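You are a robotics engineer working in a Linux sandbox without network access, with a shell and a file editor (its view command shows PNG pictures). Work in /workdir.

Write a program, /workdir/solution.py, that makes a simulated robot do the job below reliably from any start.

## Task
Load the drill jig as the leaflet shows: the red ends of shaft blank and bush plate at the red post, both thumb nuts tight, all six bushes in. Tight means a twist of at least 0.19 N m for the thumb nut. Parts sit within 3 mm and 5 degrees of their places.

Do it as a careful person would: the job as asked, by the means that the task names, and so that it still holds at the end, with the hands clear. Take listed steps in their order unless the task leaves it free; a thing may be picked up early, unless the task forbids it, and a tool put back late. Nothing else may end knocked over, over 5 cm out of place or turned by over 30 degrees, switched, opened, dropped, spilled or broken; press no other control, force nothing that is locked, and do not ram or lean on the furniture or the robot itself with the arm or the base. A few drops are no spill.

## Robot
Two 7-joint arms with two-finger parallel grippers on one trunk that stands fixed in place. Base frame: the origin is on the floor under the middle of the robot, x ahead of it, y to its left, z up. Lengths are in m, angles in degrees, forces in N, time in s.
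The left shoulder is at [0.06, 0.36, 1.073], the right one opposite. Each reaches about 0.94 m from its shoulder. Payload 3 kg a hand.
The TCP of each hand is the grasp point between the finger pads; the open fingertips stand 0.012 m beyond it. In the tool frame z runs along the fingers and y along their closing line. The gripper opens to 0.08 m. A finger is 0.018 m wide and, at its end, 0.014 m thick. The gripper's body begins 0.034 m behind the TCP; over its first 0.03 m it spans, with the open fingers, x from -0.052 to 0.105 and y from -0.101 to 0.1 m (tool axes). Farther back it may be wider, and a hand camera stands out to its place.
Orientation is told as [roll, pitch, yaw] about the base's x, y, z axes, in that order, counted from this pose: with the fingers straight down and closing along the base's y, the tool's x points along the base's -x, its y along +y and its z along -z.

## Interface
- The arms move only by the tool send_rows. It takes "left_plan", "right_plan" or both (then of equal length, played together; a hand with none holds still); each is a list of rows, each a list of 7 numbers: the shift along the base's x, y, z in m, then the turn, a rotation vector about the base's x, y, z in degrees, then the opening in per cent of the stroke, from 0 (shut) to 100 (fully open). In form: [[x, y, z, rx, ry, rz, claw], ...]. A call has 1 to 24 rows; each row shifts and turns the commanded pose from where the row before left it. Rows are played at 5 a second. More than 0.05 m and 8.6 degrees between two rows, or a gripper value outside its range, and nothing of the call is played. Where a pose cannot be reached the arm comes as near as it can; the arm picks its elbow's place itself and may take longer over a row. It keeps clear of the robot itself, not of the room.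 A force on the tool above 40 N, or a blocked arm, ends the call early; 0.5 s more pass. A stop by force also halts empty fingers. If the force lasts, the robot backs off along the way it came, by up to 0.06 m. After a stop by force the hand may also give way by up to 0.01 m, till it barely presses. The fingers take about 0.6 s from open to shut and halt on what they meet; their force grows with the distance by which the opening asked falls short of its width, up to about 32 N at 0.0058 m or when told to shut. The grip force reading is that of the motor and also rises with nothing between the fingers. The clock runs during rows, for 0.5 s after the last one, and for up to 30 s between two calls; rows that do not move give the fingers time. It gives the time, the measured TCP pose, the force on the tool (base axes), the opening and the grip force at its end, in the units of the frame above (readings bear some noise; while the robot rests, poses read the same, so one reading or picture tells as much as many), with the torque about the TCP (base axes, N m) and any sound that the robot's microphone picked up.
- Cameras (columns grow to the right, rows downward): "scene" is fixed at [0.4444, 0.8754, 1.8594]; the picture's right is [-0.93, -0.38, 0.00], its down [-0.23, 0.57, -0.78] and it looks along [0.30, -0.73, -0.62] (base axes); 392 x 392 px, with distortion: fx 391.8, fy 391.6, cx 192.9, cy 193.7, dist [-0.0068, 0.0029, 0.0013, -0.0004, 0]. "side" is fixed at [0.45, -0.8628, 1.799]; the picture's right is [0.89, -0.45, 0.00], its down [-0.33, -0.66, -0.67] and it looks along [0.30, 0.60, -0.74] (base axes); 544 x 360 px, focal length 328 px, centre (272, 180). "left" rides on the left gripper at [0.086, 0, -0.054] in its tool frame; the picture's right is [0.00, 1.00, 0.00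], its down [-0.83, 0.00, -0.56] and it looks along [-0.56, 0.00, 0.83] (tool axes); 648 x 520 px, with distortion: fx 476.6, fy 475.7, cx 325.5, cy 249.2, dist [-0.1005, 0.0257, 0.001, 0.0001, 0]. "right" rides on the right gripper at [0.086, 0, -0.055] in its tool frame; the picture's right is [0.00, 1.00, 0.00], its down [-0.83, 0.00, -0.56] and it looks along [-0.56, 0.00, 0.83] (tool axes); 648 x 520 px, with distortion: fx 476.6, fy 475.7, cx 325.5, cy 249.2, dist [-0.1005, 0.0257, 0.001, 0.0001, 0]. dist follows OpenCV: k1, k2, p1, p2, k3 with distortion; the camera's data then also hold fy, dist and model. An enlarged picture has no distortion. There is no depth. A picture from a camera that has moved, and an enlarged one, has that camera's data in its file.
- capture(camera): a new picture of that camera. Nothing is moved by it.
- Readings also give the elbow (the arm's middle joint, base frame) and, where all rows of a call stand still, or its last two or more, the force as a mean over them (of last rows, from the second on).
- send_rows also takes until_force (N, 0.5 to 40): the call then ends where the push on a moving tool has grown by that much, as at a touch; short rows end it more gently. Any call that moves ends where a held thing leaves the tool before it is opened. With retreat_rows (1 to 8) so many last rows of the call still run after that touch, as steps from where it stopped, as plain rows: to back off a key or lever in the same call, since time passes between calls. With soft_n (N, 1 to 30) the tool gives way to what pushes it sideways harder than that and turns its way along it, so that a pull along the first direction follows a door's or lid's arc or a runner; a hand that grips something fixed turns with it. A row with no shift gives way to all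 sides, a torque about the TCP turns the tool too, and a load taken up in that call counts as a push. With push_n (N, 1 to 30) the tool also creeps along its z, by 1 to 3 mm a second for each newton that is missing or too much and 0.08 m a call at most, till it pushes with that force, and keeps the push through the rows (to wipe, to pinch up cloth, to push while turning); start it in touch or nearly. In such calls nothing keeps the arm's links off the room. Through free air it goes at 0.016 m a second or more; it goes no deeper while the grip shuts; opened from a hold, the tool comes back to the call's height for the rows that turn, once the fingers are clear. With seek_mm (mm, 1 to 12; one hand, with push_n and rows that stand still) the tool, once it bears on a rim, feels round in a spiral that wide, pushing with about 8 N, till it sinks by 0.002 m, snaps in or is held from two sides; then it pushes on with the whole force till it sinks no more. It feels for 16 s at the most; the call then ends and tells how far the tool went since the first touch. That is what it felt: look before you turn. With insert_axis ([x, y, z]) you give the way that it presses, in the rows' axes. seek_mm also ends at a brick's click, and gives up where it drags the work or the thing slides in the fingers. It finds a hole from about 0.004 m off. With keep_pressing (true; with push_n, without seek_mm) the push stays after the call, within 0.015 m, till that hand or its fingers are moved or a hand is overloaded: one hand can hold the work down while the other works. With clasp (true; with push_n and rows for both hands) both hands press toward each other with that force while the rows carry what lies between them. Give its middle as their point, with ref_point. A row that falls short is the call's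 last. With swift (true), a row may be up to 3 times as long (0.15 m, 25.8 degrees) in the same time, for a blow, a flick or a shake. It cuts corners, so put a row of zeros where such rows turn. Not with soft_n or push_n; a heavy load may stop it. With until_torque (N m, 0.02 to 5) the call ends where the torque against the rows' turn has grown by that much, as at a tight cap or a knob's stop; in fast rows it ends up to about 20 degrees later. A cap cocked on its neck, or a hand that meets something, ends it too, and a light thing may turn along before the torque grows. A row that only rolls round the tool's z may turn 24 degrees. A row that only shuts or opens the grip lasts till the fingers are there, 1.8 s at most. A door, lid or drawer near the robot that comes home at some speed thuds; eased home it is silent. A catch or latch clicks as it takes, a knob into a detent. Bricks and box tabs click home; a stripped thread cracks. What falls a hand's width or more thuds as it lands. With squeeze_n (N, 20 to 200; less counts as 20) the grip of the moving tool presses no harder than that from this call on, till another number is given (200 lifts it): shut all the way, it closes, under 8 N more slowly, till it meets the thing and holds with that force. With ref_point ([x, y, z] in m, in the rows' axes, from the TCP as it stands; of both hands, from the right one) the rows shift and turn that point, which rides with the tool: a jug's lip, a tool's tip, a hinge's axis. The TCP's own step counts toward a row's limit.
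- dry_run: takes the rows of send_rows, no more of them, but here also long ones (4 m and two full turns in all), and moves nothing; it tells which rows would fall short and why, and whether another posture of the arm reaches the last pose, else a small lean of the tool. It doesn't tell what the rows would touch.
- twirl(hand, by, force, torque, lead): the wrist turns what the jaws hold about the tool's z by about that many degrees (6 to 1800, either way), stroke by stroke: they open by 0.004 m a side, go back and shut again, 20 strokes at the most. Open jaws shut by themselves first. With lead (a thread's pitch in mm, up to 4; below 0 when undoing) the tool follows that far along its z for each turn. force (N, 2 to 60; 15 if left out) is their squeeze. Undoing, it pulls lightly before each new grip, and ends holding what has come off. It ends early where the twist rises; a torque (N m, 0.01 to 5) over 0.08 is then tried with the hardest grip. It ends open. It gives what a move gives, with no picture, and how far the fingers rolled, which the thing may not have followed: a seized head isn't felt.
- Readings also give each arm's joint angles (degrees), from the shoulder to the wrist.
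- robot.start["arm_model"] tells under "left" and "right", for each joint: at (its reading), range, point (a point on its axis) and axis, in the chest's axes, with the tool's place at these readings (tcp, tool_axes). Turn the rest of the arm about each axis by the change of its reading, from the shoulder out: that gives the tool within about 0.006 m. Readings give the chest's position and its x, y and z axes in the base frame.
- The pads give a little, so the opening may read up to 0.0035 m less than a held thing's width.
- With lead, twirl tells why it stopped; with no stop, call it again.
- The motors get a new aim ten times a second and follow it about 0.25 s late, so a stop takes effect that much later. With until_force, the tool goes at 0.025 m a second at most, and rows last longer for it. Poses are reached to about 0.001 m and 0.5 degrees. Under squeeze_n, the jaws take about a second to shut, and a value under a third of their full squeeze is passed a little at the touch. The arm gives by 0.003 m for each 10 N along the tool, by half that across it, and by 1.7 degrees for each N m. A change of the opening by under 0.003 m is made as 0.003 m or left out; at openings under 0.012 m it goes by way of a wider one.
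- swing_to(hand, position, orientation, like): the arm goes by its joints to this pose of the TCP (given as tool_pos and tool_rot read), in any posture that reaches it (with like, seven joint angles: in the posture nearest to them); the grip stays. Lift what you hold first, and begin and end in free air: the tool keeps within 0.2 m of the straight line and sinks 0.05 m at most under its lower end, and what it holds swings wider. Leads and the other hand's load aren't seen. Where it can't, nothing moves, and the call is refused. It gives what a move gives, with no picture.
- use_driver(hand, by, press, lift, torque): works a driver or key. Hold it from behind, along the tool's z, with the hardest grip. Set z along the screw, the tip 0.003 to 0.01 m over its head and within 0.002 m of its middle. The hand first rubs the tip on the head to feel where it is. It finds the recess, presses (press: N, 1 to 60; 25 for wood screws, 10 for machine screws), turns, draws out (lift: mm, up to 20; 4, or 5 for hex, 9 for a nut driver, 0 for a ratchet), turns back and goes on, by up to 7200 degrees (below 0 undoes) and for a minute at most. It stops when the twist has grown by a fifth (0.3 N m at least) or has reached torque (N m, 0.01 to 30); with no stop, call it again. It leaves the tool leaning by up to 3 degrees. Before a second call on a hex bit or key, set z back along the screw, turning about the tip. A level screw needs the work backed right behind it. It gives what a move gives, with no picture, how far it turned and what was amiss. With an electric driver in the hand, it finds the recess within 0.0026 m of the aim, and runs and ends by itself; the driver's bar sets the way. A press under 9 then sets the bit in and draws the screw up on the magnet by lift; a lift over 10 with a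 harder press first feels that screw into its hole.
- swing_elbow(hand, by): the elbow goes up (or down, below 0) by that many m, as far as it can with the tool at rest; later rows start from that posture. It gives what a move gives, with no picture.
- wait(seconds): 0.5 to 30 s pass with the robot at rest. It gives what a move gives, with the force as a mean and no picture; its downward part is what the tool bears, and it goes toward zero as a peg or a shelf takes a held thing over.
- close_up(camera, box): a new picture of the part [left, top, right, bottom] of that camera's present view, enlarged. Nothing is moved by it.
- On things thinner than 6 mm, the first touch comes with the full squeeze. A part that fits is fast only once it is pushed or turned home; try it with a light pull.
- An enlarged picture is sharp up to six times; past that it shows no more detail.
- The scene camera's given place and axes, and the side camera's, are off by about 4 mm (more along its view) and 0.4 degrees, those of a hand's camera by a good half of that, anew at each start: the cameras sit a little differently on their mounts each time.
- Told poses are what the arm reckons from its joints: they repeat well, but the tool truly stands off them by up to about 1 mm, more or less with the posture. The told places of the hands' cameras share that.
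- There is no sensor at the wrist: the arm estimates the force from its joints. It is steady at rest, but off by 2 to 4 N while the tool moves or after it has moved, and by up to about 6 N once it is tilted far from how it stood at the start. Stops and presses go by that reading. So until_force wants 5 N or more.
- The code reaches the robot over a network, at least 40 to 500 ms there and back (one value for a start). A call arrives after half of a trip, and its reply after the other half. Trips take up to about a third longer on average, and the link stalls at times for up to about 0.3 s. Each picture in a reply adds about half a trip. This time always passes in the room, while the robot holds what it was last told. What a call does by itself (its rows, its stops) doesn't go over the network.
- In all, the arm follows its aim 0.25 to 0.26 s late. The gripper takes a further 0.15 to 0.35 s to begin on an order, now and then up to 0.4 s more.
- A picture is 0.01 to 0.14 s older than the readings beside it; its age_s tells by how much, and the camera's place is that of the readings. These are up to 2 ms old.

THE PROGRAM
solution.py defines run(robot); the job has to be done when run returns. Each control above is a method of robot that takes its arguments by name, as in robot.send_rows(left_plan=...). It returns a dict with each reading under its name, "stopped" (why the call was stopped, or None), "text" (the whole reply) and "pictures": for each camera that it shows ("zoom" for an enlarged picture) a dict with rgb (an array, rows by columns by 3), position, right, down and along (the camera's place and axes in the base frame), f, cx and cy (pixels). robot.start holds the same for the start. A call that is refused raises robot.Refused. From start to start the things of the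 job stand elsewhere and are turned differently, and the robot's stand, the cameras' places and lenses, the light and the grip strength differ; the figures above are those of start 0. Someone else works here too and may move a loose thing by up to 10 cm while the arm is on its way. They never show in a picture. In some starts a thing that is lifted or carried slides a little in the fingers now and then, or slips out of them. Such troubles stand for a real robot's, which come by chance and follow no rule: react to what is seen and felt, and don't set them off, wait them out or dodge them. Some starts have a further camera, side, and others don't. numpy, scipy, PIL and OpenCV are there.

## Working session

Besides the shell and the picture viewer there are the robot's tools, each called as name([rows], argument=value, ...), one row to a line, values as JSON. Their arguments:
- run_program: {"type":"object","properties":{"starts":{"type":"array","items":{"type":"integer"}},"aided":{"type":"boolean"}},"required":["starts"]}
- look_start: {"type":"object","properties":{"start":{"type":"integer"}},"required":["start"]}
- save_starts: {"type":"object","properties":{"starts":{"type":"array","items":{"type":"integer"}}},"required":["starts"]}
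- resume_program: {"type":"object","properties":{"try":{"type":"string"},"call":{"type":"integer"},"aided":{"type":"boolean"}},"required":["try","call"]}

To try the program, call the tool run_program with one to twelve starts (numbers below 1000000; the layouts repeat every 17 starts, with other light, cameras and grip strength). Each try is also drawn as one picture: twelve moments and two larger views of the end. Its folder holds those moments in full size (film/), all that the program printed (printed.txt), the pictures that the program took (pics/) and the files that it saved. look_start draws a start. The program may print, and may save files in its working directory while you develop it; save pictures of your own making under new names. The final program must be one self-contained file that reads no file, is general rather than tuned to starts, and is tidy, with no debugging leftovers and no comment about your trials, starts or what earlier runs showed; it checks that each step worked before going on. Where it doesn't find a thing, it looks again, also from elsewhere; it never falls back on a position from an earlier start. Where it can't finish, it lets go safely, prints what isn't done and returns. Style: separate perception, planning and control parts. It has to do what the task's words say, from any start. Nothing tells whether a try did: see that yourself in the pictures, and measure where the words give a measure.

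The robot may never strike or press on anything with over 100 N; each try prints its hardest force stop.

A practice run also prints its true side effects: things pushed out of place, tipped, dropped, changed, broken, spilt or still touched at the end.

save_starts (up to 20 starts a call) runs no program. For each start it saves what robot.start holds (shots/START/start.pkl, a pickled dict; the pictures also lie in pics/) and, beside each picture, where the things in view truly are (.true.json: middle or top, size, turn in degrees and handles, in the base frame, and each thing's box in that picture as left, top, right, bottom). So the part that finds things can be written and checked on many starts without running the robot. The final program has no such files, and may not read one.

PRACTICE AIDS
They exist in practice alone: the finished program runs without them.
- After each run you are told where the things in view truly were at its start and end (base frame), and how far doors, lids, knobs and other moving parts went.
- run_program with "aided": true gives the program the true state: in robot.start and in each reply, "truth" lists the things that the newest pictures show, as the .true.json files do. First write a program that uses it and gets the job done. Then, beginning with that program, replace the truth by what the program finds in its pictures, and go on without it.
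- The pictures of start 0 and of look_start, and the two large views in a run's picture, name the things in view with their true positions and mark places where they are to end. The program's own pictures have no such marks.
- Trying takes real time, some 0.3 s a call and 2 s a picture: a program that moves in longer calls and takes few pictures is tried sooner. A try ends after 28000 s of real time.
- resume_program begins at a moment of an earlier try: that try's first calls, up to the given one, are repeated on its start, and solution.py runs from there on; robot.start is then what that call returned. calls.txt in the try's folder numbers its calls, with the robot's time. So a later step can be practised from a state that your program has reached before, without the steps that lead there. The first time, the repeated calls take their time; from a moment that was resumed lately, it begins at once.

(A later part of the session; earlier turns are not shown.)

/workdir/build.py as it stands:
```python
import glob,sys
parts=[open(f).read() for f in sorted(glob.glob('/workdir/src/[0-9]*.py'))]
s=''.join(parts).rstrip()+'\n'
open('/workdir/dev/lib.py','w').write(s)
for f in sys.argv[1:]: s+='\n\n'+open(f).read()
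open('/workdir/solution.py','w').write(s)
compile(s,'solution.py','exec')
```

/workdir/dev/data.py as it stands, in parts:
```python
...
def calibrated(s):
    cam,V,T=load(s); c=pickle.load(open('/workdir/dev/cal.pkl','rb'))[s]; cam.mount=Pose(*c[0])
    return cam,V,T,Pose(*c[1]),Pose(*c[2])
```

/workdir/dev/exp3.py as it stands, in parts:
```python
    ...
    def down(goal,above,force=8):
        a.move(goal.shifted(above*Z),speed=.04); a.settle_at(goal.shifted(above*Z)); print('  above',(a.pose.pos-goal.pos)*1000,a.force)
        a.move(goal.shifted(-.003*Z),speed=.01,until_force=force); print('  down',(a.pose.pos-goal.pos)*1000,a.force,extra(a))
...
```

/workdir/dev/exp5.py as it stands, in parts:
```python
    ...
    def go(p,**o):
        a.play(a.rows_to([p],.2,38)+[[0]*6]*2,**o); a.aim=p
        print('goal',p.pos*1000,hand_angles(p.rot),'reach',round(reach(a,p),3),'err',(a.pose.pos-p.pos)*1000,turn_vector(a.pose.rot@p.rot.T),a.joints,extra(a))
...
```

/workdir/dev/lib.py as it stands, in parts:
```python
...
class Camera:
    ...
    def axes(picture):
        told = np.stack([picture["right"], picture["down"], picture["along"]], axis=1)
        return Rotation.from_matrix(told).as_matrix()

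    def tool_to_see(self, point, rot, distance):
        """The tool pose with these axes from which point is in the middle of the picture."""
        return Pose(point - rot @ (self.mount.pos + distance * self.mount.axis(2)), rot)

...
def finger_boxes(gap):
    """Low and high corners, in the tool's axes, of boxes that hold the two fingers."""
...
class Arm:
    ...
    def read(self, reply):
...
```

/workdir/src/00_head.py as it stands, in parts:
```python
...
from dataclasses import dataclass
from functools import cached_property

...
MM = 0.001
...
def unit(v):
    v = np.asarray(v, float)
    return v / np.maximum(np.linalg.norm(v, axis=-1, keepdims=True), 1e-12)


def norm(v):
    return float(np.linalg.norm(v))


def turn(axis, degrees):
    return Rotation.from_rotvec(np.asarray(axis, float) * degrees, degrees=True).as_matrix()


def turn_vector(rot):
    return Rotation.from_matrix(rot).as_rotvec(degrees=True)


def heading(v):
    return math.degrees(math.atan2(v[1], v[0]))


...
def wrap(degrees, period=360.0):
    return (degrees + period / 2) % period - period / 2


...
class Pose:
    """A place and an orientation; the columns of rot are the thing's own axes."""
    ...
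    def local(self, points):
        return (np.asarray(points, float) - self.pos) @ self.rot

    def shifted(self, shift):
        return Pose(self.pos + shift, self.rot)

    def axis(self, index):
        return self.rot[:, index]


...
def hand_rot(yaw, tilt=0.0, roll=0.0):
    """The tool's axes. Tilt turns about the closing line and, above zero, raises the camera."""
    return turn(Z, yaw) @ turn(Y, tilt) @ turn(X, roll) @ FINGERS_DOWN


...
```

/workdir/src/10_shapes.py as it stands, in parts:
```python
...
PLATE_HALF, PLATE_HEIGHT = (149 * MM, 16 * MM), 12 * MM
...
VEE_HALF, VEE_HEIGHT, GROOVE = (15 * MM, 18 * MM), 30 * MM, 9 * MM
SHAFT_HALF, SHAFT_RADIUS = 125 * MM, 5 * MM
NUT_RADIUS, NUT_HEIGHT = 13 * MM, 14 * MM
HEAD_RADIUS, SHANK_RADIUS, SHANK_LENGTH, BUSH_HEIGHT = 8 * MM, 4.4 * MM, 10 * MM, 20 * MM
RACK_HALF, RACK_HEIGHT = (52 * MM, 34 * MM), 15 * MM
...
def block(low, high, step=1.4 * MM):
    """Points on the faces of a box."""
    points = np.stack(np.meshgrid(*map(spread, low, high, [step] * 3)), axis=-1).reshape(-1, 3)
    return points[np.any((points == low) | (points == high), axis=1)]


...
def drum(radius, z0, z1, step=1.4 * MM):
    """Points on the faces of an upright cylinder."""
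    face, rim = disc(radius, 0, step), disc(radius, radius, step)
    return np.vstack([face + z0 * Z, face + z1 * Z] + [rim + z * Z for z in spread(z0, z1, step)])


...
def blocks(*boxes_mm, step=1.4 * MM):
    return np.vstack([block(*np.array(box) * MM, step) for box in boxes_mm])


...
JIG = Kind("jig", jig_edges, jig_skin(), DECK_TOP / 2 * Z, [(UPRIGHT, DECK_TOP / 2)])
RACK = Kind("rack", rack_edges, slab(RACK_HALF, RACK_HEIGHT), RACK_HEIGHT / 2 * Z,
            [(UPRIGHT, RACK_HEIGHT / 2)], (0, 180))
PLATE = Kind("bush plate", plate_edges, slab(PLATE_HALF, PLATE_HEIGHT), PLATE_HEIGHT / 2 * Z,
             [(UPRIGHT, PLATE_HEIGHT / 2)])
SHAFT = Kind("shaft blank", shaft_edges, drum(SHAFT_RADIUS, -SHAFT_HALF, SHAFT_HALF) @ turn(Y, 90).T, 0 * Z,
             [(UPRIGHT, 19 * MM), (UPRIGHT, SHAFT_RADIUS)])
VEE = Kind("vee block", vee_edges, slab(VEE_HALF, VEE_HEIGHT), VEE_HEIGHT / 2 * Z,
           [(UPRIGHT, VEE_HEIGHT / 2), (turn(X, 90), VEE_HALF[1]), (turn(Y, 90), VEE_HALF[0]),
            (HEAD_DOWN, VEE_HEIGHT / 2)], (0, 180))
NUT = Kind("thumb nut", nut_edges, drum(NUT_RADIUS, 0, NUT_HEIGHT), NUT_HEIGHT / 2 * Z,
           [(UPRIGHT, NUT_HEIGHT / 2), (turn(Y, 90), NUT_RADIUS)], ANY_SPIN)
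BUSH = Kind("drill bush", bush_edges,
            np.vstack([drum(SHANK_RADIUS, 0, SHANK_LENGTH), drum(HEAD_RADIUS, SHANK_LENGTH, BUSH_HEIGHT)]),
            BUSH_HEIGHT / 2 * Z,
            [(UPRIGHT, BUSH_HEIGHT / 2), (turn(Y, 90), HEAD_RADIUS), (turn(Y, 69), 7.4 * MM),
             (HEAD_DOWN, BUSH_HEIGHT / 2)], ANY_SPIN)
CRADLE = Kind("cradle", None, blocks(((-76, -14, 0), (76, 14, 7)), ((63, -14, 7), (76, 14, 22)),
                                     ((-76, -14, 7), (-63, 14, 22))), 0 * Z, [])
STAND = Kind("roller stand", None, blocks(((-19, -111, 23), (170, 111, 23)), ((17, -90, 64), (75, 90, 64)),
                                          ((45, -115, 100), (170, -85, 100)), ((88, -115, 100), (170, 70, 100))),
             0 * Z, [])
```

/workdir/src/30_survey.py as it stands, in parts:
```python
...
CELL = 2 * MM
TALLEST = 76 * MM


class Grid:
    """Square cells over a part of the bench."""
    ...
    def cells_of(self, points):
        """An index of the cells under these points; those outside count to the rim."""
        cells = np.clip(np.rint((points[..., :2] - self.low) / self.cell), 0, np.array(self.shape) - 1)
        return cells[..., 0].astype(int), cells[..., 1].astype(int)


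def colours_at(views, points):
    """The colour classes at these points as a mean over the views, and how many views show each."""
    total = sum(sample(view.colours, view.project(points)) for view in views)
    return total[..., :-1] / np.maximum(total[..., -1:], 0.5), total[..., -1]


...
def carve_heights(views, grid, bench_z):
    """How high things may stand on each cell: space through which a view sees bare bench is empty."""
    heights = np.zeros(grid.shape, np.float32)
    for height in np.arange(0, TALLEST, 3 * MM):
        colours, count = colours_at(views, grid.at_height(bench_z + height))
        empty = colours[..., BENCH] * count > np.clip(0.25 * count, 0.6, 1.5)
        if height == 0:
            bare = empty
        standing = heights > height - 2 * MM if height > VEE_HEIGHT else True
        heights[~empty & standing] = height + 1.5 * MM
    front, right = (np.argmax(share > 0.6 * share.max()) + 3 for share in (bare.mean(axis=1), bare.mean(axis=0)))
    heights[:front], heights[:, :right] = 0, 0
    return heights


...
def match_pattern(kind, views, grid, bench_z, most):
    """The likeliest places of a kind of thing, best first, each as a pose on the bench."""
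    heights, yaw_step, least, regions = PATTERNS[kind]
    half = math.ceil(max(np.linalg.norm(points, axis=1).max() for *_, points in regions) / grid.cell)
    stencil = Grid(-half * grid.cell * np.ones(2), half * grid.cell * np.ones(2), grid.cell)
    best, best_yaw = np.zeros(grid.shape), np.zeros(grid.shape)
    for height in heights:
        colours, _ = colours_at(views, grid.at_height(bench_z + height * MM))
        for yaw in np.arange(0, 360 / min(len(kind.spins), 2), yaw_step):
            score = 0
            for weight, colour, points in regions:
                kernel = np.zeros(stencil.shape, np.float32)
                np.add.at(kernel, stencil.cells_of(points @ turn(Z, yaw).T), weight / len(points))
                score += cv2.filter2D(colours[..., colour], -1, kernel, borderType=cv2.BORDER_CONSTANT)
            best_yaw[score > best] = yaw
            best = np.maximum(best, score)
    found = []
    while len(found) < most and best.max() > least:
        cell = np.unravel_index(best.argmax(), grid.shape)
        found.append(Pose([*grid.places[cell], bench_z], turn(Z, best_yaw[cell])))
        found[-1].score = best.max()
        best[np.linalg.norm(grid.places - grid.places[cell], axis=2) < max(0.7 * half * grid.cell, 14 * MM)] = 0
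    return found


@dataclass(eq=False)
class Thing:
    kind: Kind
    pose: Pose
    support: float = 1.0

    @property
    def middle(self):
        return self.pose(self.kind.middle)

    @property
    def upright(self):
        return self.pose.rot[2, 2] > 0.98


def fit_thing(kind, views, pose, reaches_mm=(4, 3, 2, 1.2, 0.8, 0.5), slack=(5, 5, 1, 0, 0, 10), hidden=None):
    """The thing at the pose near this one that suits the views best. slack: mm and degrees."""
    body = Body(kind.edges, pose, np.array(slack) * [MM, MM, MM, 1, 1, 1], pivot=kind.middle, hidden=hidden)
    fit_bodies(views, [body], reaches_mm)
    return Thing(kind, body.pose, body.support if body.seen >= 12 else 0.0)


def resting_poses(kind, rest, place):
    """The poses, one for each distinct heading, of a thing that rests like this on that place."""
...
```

```bash
cd /workdir && cat > src/40_bench.py <<'EOF'


class Bench:
    """What stands on the bench: the things that are known by shape, and the heights of all else."""

    def __init__(self, jig, z):
        self.jig, self.z = jig, z
        self.grid = Grid(jig.middle - [0.28, 0.44, 0], jig.middle + [0.24, 0.5, 0])
        self.things = [jig]
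        self.clutter = np.zeros(self.grid.shape, np.float32)
        self.area = np.ones(self.grid.shape, bool)

    def heights_of(self, things):
        heights = np.zeros(self.grid.shape, np.float32)
        for thing in things:
            points = thing.pose(thing.kind.skin)
            np.maximum.at(heights, self.grid.cells_of(points), points[:, 2] - self.z)
        return heights

    def heights(self, without=None):
        return np.maximum(self.clutter, self.heights_of(t for t in self.things if t is not without))

    def outline(self, things, margin):
        return grown(self.heights_of(things), margin) > 0

    def erase_from_clutter(self, things):
        self.clutter[self.outline(things, 6 * MM)] = 0
        lone = ndimage.grey_opening(self.clutter, size=(5, 5))
        np.copyto(self.clutter, lone, where=self.outline(things, 14 * MM))

    def loose(self, kind):
        return [thing for thing in self.things if thing.kind is kind and not thing.seated]

    def floor_under(self, place):
        """The height of the bench, the rack or the jig at a place."""
        floors = self.heights_of(t for t in self.things if t.kind in (JIG, RACK, STAND) or t.kind is PLATE)
        return self.z + floors[self.grid.cells_of(place)]

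    def note_candidates(self, kind, views, grid=None):
        """Add the unexplained places that look like this kind of thing; a close look has to confirm them."""
        others = [t for t in self.things if t.kind is not RACK and t.kind is not kind or t.seated]
        taken = self.outline(others, 3 * MM) | (ndimage.grey_opening(self.clutter, size=(15, 15)) > 50 * MM)
        for pose, score in match_pattern(kind, views, grid or self.grid, self.z, 40 if kind is BUSH else 8):
            cell = self.grid.cells_of(pose.pos)
            known = any(norm((t.middle - pose.pos)[:2]) < 12 * MM for t in self.things if t.kind is kind)
            if self.area[cell] and not known and not (taken[cell] and kind in SMALL_KINDS):
                self.things.append(Thing(kind, self.first_guess(kind, pose), likeness=score))

    def first_guess(self, kind, pose):
        rise = kind.rests[0][1] - kind.middle[2]
        in_rack = kind is BUSH and self.floor_under(pose.pos) > self.z + 10 * MM
        return pose.shifted((rise + in_rack * (RACK_HEIGHT - SHANK_LENGTH)) * Z)

    def ways_to_rest(self, thing):
        """Lists of poses that a thing seen roughly here may have, the likelier lists first."""
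        kind, place = thing.kind, np.array([*thing.middle[:2], self.z])
        if kind not in SMALL_KINDS:
            for _, height in kind.rests:
                yield [Pose(place + (height - kind.middle[2]) * Z, turn(Z, heading(thing.pose.axis(0))))]
            return
        floor = self.floor_under(place)
        if kind is BUSH and floor > self.z + 10 * MM:
            yield [Pose([*place[:2], floor - SHANK_LENGTH])]
        for rest in kind.rests:
            yield resting_poses(kind, rest, np.array([*place[:2], floor]))

    def recognise(self, thing, views):
        """The best fit of a thing to close views of it, or None if it isn't there."""
        best = None
        for poses in self.ways_to_rest(thing):
            fits = [fit_thing(thing.kind, views, pose) for pose in poses]
            best = max(fits + [best] * (best is not None), key=lambda fit: fit.support)
            if best.support > 0.88:
                break
        return best if best.support > LEAST_SUPPORT else None
EOF
python3 - <<'EOF'
s=open('/workdir/src/30_survey.py').read()
s=s.replace('''        found.append(Pose([*grid.places[cell], bench_z], turn(Z, best_yaw[cell])))
        found[-1].score = best.max()
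''','''        found.append((Pose([*grid.places[cell], bench_z], turn(Z, best_yaw[cell])), best.max()))
''').replace('best first, each as a pose on the bench."""','best first, each as a pose on the bench and a score."""')
s=s.replace('''class Thing:
    kind: Kind
    pose: Pose
    support: float = 1.0
''','''class Thing:
    """likeness is its score in a plan of the bench; support is the share of its edges that close views confirm."""
    kind: Kind
    pose: Pose
    support: float = 0.0
    likeness: float = 0.0
    seated: bool = False
''')
s=s.replace('''def colours_at(views''','''def grown(heights, margin):
    """The heights with each thing made wider by the margin."""
    reach = round(margin / CELL)
    offsets = np.indices((2 * reach + 1,) * 2) - reach
    return cv2.dilate(heights, (np.hypot(*offsets) < reach + 0.5).astype(np.uint8))


def colours_at(views''')
s=s.replace('''    """How high things may stand on each cell: space through which a view sees bare bench is empty."""''','''    """How high things may stand on each cell, and which cells are on the bench.

    Space through which the views see bare bench is empty; the rest is taken for solid.
    """''')
s=s.replace('''    heights[:front], heights[:, :right] = 0, 0
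    return heights
''','''    area = np.zeros(grid.shape, bool)
    area[front:, right:] = True
    return heights * area, area
''')
s=s.replace("TALLEST = 76 * MM\n","TALLEST = 76 * MM\nLEAST_SUPPORT = 0.48\n")
open('/workdir/src/30_survey.py','w').write(s)
s=open('/workdir/src/10_shapes.py').read()
s+="SMALL_KINDS = (VEE, NUT, BUSH)\n"
open('/workdir/src/10_shapes.py','w').write(s)
EOF
cat > src/50_plan.py <<'EOF'


# ======================================================================================
# Planning: grips, clearance and reach
# ======================================================================================

ROOM_TO_PICK, ROOM_TO_LET_GO = 4 * MM, 2.5 * MM
MARGINS = ((12 * MM, 0.5), (8 * MM, 1.5), (4 * MM, 4.0), (2 * MM, 14.0), (0.0, math.inf))


def hand_body():
    """Points on the palm, the camera and the wrist, in the tool's axes."""
    palm = blocks(((-20, -101, -95), (20, 101, -34.5)), step=6 * MM)
    palm[:, 0] *= np.interp(palm[:, 2], (-90 * MM, -34.5 * MM), (1.6, 1.0))
    lens = block((-13 * MM, -13 * MM, -25 * MM), (13 * MM, 13 * MM, 0), 5 * MM) @ turn(Y, -34).T
    rest = blocks(((-53, -16, -80), (-29, 16, -45)), ((25, -13, -90), (80, 13, -63)), step=6 * MM)
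    return np.vstack([palm, lens + [84 * MM, 0, -56 * MM], rest, drum(45 * MM, -0.2, -0.105, 12 * MM)])


HAND_BODY = hand_body()


def finger_skin(gap):
    return np.vstack([block(*box, 3.5 * MM) for box in finger_boxes(gap)])


@dataclass(eq=False)
class Grip:
    """A way to hold a thing: the tool's pose in the thing's axes, and the width between the pads."""
    tool: Pose
    width: float
    cost: float


def round_grips(radius, z0, z1):
    """Grips across a round wall that reaches from z0 to z1."""
    wall = np.linspace(z0, z1, 20)[:, None] * Z
    tilts = [0] + [side * tilt for tilt in (12, 21, 30, 38, 45) for side in (1, -1)] + [-52, -60]
    for tilt, up, aside in product(tilts, np.arange(-3.5, 7, 1.5), (0, 3, -3, 6, -6, 8.5, -8.5)):
        tool = Pose([aside * MM, 0, z1 + up * MM], hand_rot(0, tilt))
        x, _, z = tool.local(wall).T / MM
        held = ((np.abs(x) < 8.5) & (z < 11.5) & (z > -7)).mean() * (z1 - z0) / MM
        if held > 4.4:
            cost = 0.25 * max(8 - held, 0) ** 2 + abs(tilt) / 15 + abs(aside) / 4 + 0.1 * abs(up - 2.5)
            yield Grip(tool, 2 * radius, cost)


def vee_grips():
    for yaw, half, cost in ((0, VEE_HALF[1], 0), (90, VEE_HALF[0], 2)):
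        for tilt, back, aside in product(range(-180, 180, 5), (8, 11, 14, 17), (0, 5, -5)):
            rot = hand_rot(yaw, tilt)
            tool = Pose(VEE.middle - rot @ [aside * MM, 0, back * MM], rot)
            shallow = 0.05 * (back - 10) ** 2
            yield Grip(tool, 2 * half, cost + shallow + abs(aside) / 4 + min(abs(tilt) / 3, 12))


def bar_grips(heights_mm, width):
    for yaw, along, (index, height) in product((0, 180), (0, 12, -12, 24, -24), enumerate(heights_mm)):
        yield Grip(Pose([along * MM, 0, height * MM], hand_rot(yaw)), width, abs(along) / 12 + index)


def by_cost(grips):
    return sorted(grips, key=lambda grip: grip.cost)


GRIPS = {
    VEE: by_cost(vee_grips()),
    SHAFT: by_cost(bar_grips((4, 8.5), 2 * SHAFT_RADIUS)),
    PLATE: by_cost(bar_grips((14.5,), 2 * PLATE_HALF[1])),
    NUT: by_cost(round_grips(NUT_RADIUS, 1 * MM, NUT_HEIGHT - 1 * MM)),
    BUSH: by_cost(round_grips(HEAD_RADIUS, SHANK_LENGTH + 0.7 * MM, BUSH_HEIGHT - 0.7 * MM)),
}


class Reach:
    """Which tool poses suit the arm."""

    WRIST_BACK, WRIST_ASIDE, WRIST_RADIUS = 0.207, 0.088, 0.07

    def __init__(self, shoulder):
        self.shoulder = shoulder

    def wrist(self, tool):
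        """Where the forearm ends."""
        behind = tool([0, 0, -self.WRIST_BACK])
        inward = self.shoulder - behind
        return behind + self.WRIST_ASIDE * unit(inward - (inward @ tool.axis(2)) * tool.axis(2))

    def middle_yaw(self, tool):
        """The yaw at which the last joint is in the middle of its range."""
        return heading(tool.pos - self.shoulder) + 45

    def cost(self, tool):
        stretch = norm(self.wrist(tool) - self.shoulder)
        twist = abs(wrap(heading(np.cross(tool.axis(1), Z)) - self.middle_yaw(tool)))
        if not 0.2 < stretch < 0.703 or twist > 158:
            return math.inf
        return max(stretch - 0.66, 0) / (10 * MM) + max(twist - 135, 0) / 10

    def view_of(self, camera, point, yaw, tilt, distance):
        """A tool pose that shows point, as near to this yaw and tilt as the arm can do."""
        ways = product(range(-180, 180, 15), (0, 12, -12, 24))
        poses = [(camera.tool_to_see(point, hand_rot(yaw + more_yaw, tilt + more_tilt), distance),
                  abs(more_yaw) / 60 + abs(more_tilt) / 4) for more_yaw, more_tilt in ways]
        pose, _ = min(poses, key=lambda way: way[1] + self.cost(way[0]))
        return pose if self.cost(pose) < math.inf else None


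@dataclass(eq=False)
class Transfer:
    """A thing's way from where it lies to a seat; both poses are spun to suit the grip."""
    grip: Grip
    source: Pose
    seat: Pose
    seat_index: int
    short: float
    cost: float

    @property
    def pick(self):
        return self.source @ self.grip.tool

    @property
    def place(self):
        return (self.seat @ self.grip.tool).shifted(self.short * Z)


class Planner:
    """Plans for one thing among the others as they now stand."""

    def __init__(self, bench, reach, thing=None):
        self.bench, self.reach, self.thing = bench, reach, thing
        heights = bench.heights(without=thing)
        self.tops = [bench.z + grown(heights, margin) for margin, _ in MARGINS]

    def headroom(self, points):
        """For each margin, how far the lowest of these points is over what lies under it."""
        cells = self.bench.grid.cells_of(points)
        return np.array([(points[:, 2] - tops[cells]).min() for tops in self.tops])

    def cost_of(self, tool, fingers):
        """How awkward a tool pose is; infinite if it is out of reach or touches something."""
        if abs(tool.rot[2, 1]) > 0.1 or tool.rot[2, 2] > -0.45 or self.reach.cost(tool) == math.inf:
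            return math.inf
        cost = self.reach.cost(tool)
        for skin, least in ((fingers, [0.9 * MM] * 5), (HAND_BODY, np.array([8, 6, 4, 2.5, 1.5]) * MM)):
            tight = self.headroom(tool(skin)) < least
            cost += sum(penalty for (_, penalty), is_tight in zip(MARGINS, tight) if is_tight)
            if cost == math.inf:
                return cost
        forearm = self.headroom(self.reach.wrist(tool)[None])[0] - self.reach.WRIST_RADIUS
        return cost if forearm > 0 else math.inf

    def transfer(self, source, seats, shorts=(0.0,), avoid=(), below=math.inf):
        """The cheapest way to take the thing from source to one of the seats, or None.

        seats are poses with a cost each. shorts: how far over its seat the thing may be let go.
        avoid: tool poses that have failed before.
        """
        kind, best = self.thing.kind, None
        spins = [Pose(0 * Z, turn(Z, spin)) for spin in kind.spins]

        def options(poses, grip, room):
            fingers = finger_skin(grip.width + 2 * room)
            for pose, lift, cost, index in poses:
                tool = (pose @ grip.tool).shifted(lift * Z)
                cost += self.cost_of(tool, fingers) + 10 * sum(are_alike(tool, other) for other in avoid)
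                if cost < math.inf:
                    yield cost, heading(tool.axis(1)), pose, lift, index

        sources = [(source @ spin, 0.0, 0.0, 0) for spin in spins]
        goals = [(seat @ spin, short, cost + short / MM, index)
                 for index, (seat, cost) in enumerate(seats) for spin in spins[::1] for short in shorts]
        for grip in GRIPS[kind]:
            if grip.cost >= below:
                break
            picks = list(options(sources, grip, ROOM_TO_PICK))
            allowed = below - grip.cost - min([pick[0] for pick in picks], default=math.inf)
            places = list(options([goal for goal in goals if goal[2] < allowed], grip, ROOM_TO_LET_GO))
            for pick, place in product(picks, places):
                cost = grip.cost + pick[0] + place[0] + abs(wrap(pick[1] - place[1])) / 360
                if cost < below:
                    below, best = cost, Transfer(grip, pick[2], place[2], place[4], place[3], cost)
        return best

    def free_spots(self, count=4):
        """Places on the bench that have the most room round them."""
        bench, spots = self.bench, []
        room = ndimage.distance_transform_edt((self.tops[-1] < bench.z + 3 * MM) & bench.area) * CELL
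        away = np.linalg.norm(bench.grid.places - self.thing.middle[:2], axis=2)
        merit = np.minimum(room, 0.08) - 0.03 * away
        while len(spots) < count:
            place = bench.grid.places[np.unravel_index(merit.argmax(), merit.shape)]
            merit[np.linalg.norm(bench.grid.places - place, axis=2) < 0.06] = -1
            spots.append(np.array([*place, bench.z]))
        return spots

    def detour(self, seats, shorts, avoid=(), below=25.0):
        """A transfer to a free spot, from which the thing can go on or where it lies less upside down."""
        kind, now = self.thing.kind, self.thing.pose.rot[2, 2]
        for rest in sorted(kind.rests, key=lambda rest: abs(rest[0][2, 2] - now)):
            for spot in self.free_spots():
                ways = []
                for pose in resting_poses(kind, rest, spot):
                    first = self.transfer(self.thing.pose, [(pose, 0.0)], (1 * MM,), avoid, below)
                    onward = first and self.transfer(pose, seats, shorts, below=below)
                    if onward or first and pose.rot[2, 2] > now + 0.7:
                        ways.append((first.cost + (onward.cost if onward else below), first))
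                if ways:
                    return min(ways, key=lambda way: way[0])[1]
        return None

    def lowest_safe_height(self, tools, skin, margin=12 * MM):
        """The least height of the tool at which a skin clears everything at all of these poses."""
        return max(tool.pos[2] - self.headroom(tool(skin))[0] for tool in tools) + margin


def are_alike(a, b):
    return norm(a.pos - b.pos) < 8 * MM and norm(turn_vector(a.rot @ b.rot.T)) < 25
EOF
sed -i 's/^from functools import cached_property/from functools import cached_property\nfrom itertools import product/' src/00_head.py
python3 build.py; cd dev; cat > p1.py <<'EOF'
from util import *; import data,sys,time,pickle
def survey(s):
    cam,V,T,J,P=data.calibrated(s); S=V[:12]
    if s==20: J=fit_thing(JIG,S,Pose(J.pos+[.003,0,0],turn(Z,-90))).pose
    b=Bench(Thing(JIG,J,1,seated=True),J.pos[2]+.0006); b.clutter,b.area=carve_heights(S,b.grid,b.z)
    b.things.append(Thing(PLATE,P,1))
    for kind in (STAND,RACK,SHAFT):
        pose,_=match_pattern(kind,S,b.grid,b.z,1)[0]
        t=Thing(kind,pose) if kind is STAND else fit_thing(kind,S,b.first_guess(kind,pose)); b.things.append(t)
    b.things.append(Thing(CRADLE,Pose([*t.pose.pos[:2],b.z],t.pose.rot)))
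    b.erase_from_clutter(b.things)
    for kind,n in ((VEE,2),(NUT,2),(BUSH,6)):
        b.note_candidates(kind,S); C=b.loose(kind); msg=''
        for c in C:
            b.things.remove(c)
            W=[v for v in V if isinstance(v.tag,dict) and norm(c.middle[:2]-v.tag['centre'][:2])<.01 and v.tag['name']==kind.name]
            r=b.recognise(c,W) if W else None
            if r: b.things.append(r); b.erase_from_clutter([r])
            msg+=' %.2f:%s'%(c.likeness,'%d'%(r.support*100) if r else 'X' if W else '-')
        print(s,kind.name,msg[:150])
    return b
if __name__=='__main__':
    for s in map(int,sys.argv[1:]):
        b=survey(s); pickle.dump(dict(jig=(b.jig.pose.pos,b.jig.pose.rot),z=b.z,clutter=b.clutter,area=b.area,things=[(t.kind.name,t.pose.pos,t.pose.rot) for t in b.things[1:]]),open(f'bench{s}.pkl','wb'))
EOF
(python3 p1.py 17 18 19 20 21 22 23 24 25 > a.txt 2>&1 & python3 p1.py 26 27 28 29 30 31 32 33 > b.txt 2>&1; wait; cat a.txt b.txt)
```

```text
17 vee block  0.97:93 0.97:80 0.75:- 0.74:-
17 thumb nut  0.94:89 0.67:88 0.49:- 0.36:-
17 drill bush  0.87:91 0.87:96 0.86:95 0.82:93 0.79:- 0.70:98 0.63:97 0.59:- 0.57:- 0.47:- 0.46:- 0.44:- 0.41:- 0.38:-
18 vee block  0.96:86 0.94:75 0.67:- 0.66:-
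18 thumb nut  0.92:76 0.66:80 0.41:-
18 drill bush  0.92:81 0.91:73 0.86:76 0.84:82 0.83:83 0.70:- 0.54:- 0.53:93 0.52:- 0.52:- 0.52:- 0.50:-
19 vee block  0.94:97 0.89:95 0.73:- 0.72:-
19 thumb nut  0.94:73 0.78:70 0.49:-
19 drill bush  0.90:92 0.87:91 0.87:84 0.84:81 0.82:98 0.76:99 0.65:- 0.49:- 0.46:- 0.45:- 0.43:- 0.42:-
20 vee block  0.94:97 0.87:95 0.68:-
20 thumb nut  0.93:84 0.77:93 0.51:- 0.35:-
20 drill bush  0.92:93 0.88:93 0.82:68 0.73:97 0.65:70 0.61:81 0.51:- 0.50:- 0.46:- 0.44:- 0.43:-
21 vee block  0.96:96 0.82:94 0.73:- 0.71:- 0.66:-
21 thumb nut  0.82:80 0.74:93 0.44:-
21 drill bush  0.90:95 0.88:95 0.82:92 0.69:- 0.66:100 0.66:79 0.55:92 0.53:- 0.50:- 0.49:- 0.46:- 0.44:- 0.44:- 0.43:-
22 vee block  0.96:97 0.96:97 0.72:- 0.71:- 0.68:-
22 thumb nut  0.84:93 0.70:96 0.49:- 0.36:-
22 drill bush  0.90:89 0.90:92 0.89:97 0.84:99 0.73:- 0.72:98 0.65:- 0.64:99 0.59:- 0.54:- 0.50:- 0.45:- 0.41:-
23 vee block  0.97:93 0.83:94 0.70:- 0.69:-
23 thumb nut  0.98:78 0.84:83 0.48:-
23 drill bush  0.96:70 0.93:92 0.92:79 0.87:90 0.85:90 0.84:83 0.81:- 0.70:- 0.57:- 0.53:- 0.51:-
24 vee block  0.97:96 0.94:94 0.72:- 0.72:-
24 thumb nut  0.95:76 0.85:95 0.49:-
24 drill bush  0.90:97 0.89:94 0.86:94 0.78:- 0.78:99 0.69:95 0.67:- 0.62:96 0.59:- 0.49:- 0.48:- 0.47:- 0.45:- 0.40:-
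25 vee block  0.96:95 0.96:98 0.72:- 0.70:-
25 thumb nut  0.90:84 0.78:100 0.48:-
25 drill bush  0.88:92 0.86:92 0.80:95 0.74:97 0.71:94 0.71:100 0.54:- 0.49:- 0.45:- 0.45:- 0.43:-
26 vee block  0.92:73 0.88:97 0.72:- 0.72:-
26 thumb nut  0.77:74 0.75:95 0.50:-
26 drill bush  0.91:93 0.90:95 0.85:98 0.83:91 0.82:- 0.79:98 0.72:- 0.69:99 0.67:- 0.48:- 0.46:- 0.45:- 0.44:-
27 vee block  0.96:89 0.90:91
27 thumb nut  0.89:94 0.80:91 0.50:-
27 drill bush  0.91:91 0.91:89 0.90:91 0.89:91 0.86:92 0.71:- 0.70:- 0.69:96 0.51:- 0.48:- 0.47:- 0.44:- 0.42:-
28 vee block  0.97:95 0.91:84 0.70:- 0.66:-
28 thumb nut  0.96:90 0.89:85 0.56:- 0.37:-
28 drill bush  0.93:86 0.92:98 0.86:89 0.86:94 0.78:83 0.78:100 0.70:- 0.60:- 0.53:- 0.48:- 0.48:- 0.47:- 0.45:- 0.44:- 0.44:-
29 vee block  0.95:96 0.95:96 0.69:- 0.66:- 0.66:-
29 thumb nut  0.88:84 0.78:89 0.47:-
29 drill bush  0.93:90 0.92:89 0.91:87 0.86:72 0.83:92 0.75:- 0.75:- 0.70:94 0.66:- 0.59:- 0.55:- 0.52:- 0.50:- 0.45:- 0.42:-
30 vee block  0.95:96 0.95:84 0.69:- 0.67:- 0.64:-
30 thumb nut  0.93:82 0.81:83 0.54:- 0.36:-
30 drill bush  0.92:77 0.89:91 0.86:88 0.86:82 0.71:90 0.69:79 0.65:- 0.55:- 0.49:- 0.49:- 0.44:- 0.44:- 0.44:- 0.43:-
31 vee block  0.95:100 0.91:84 0.71:- 0.69:-
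31 thumb nut  0.81:78 0.76:99 0.51:- 0.36:-
31 drill bush  0.94:95 0.92:95 0.90:98 0.88:95 0.71:88 0.61:71 0.57:- 0.53:- 0.52:- 0.45:- 0.44:-
32 vee block  0.95:94 0.95:92 0.73:- 0.71:-
32 thumb nut  0.95:95 0.74:91 0.51:- 0.36:-
32 drill bush  0.92:95 0.90:95 0.90:95 0.86:98 0.83:- 0.83:98 0.78:95 0.65:- 0.52:- 0.48:- 0.44:- 0.41:- 0.39:-
33 vee block  0.94:94 0.92:99 0.73:- 0.71:-
33 thumb nut  0.73:78 0.69:86 0.43:-
33 drill bush  0.94:89 0.93:89 0.92:74 0.90:85 0.83:81 0.77:88 0.54:- 0.51:- 0.51:- 0.50:- 0.48:- 0.43:- 0.43:-
```

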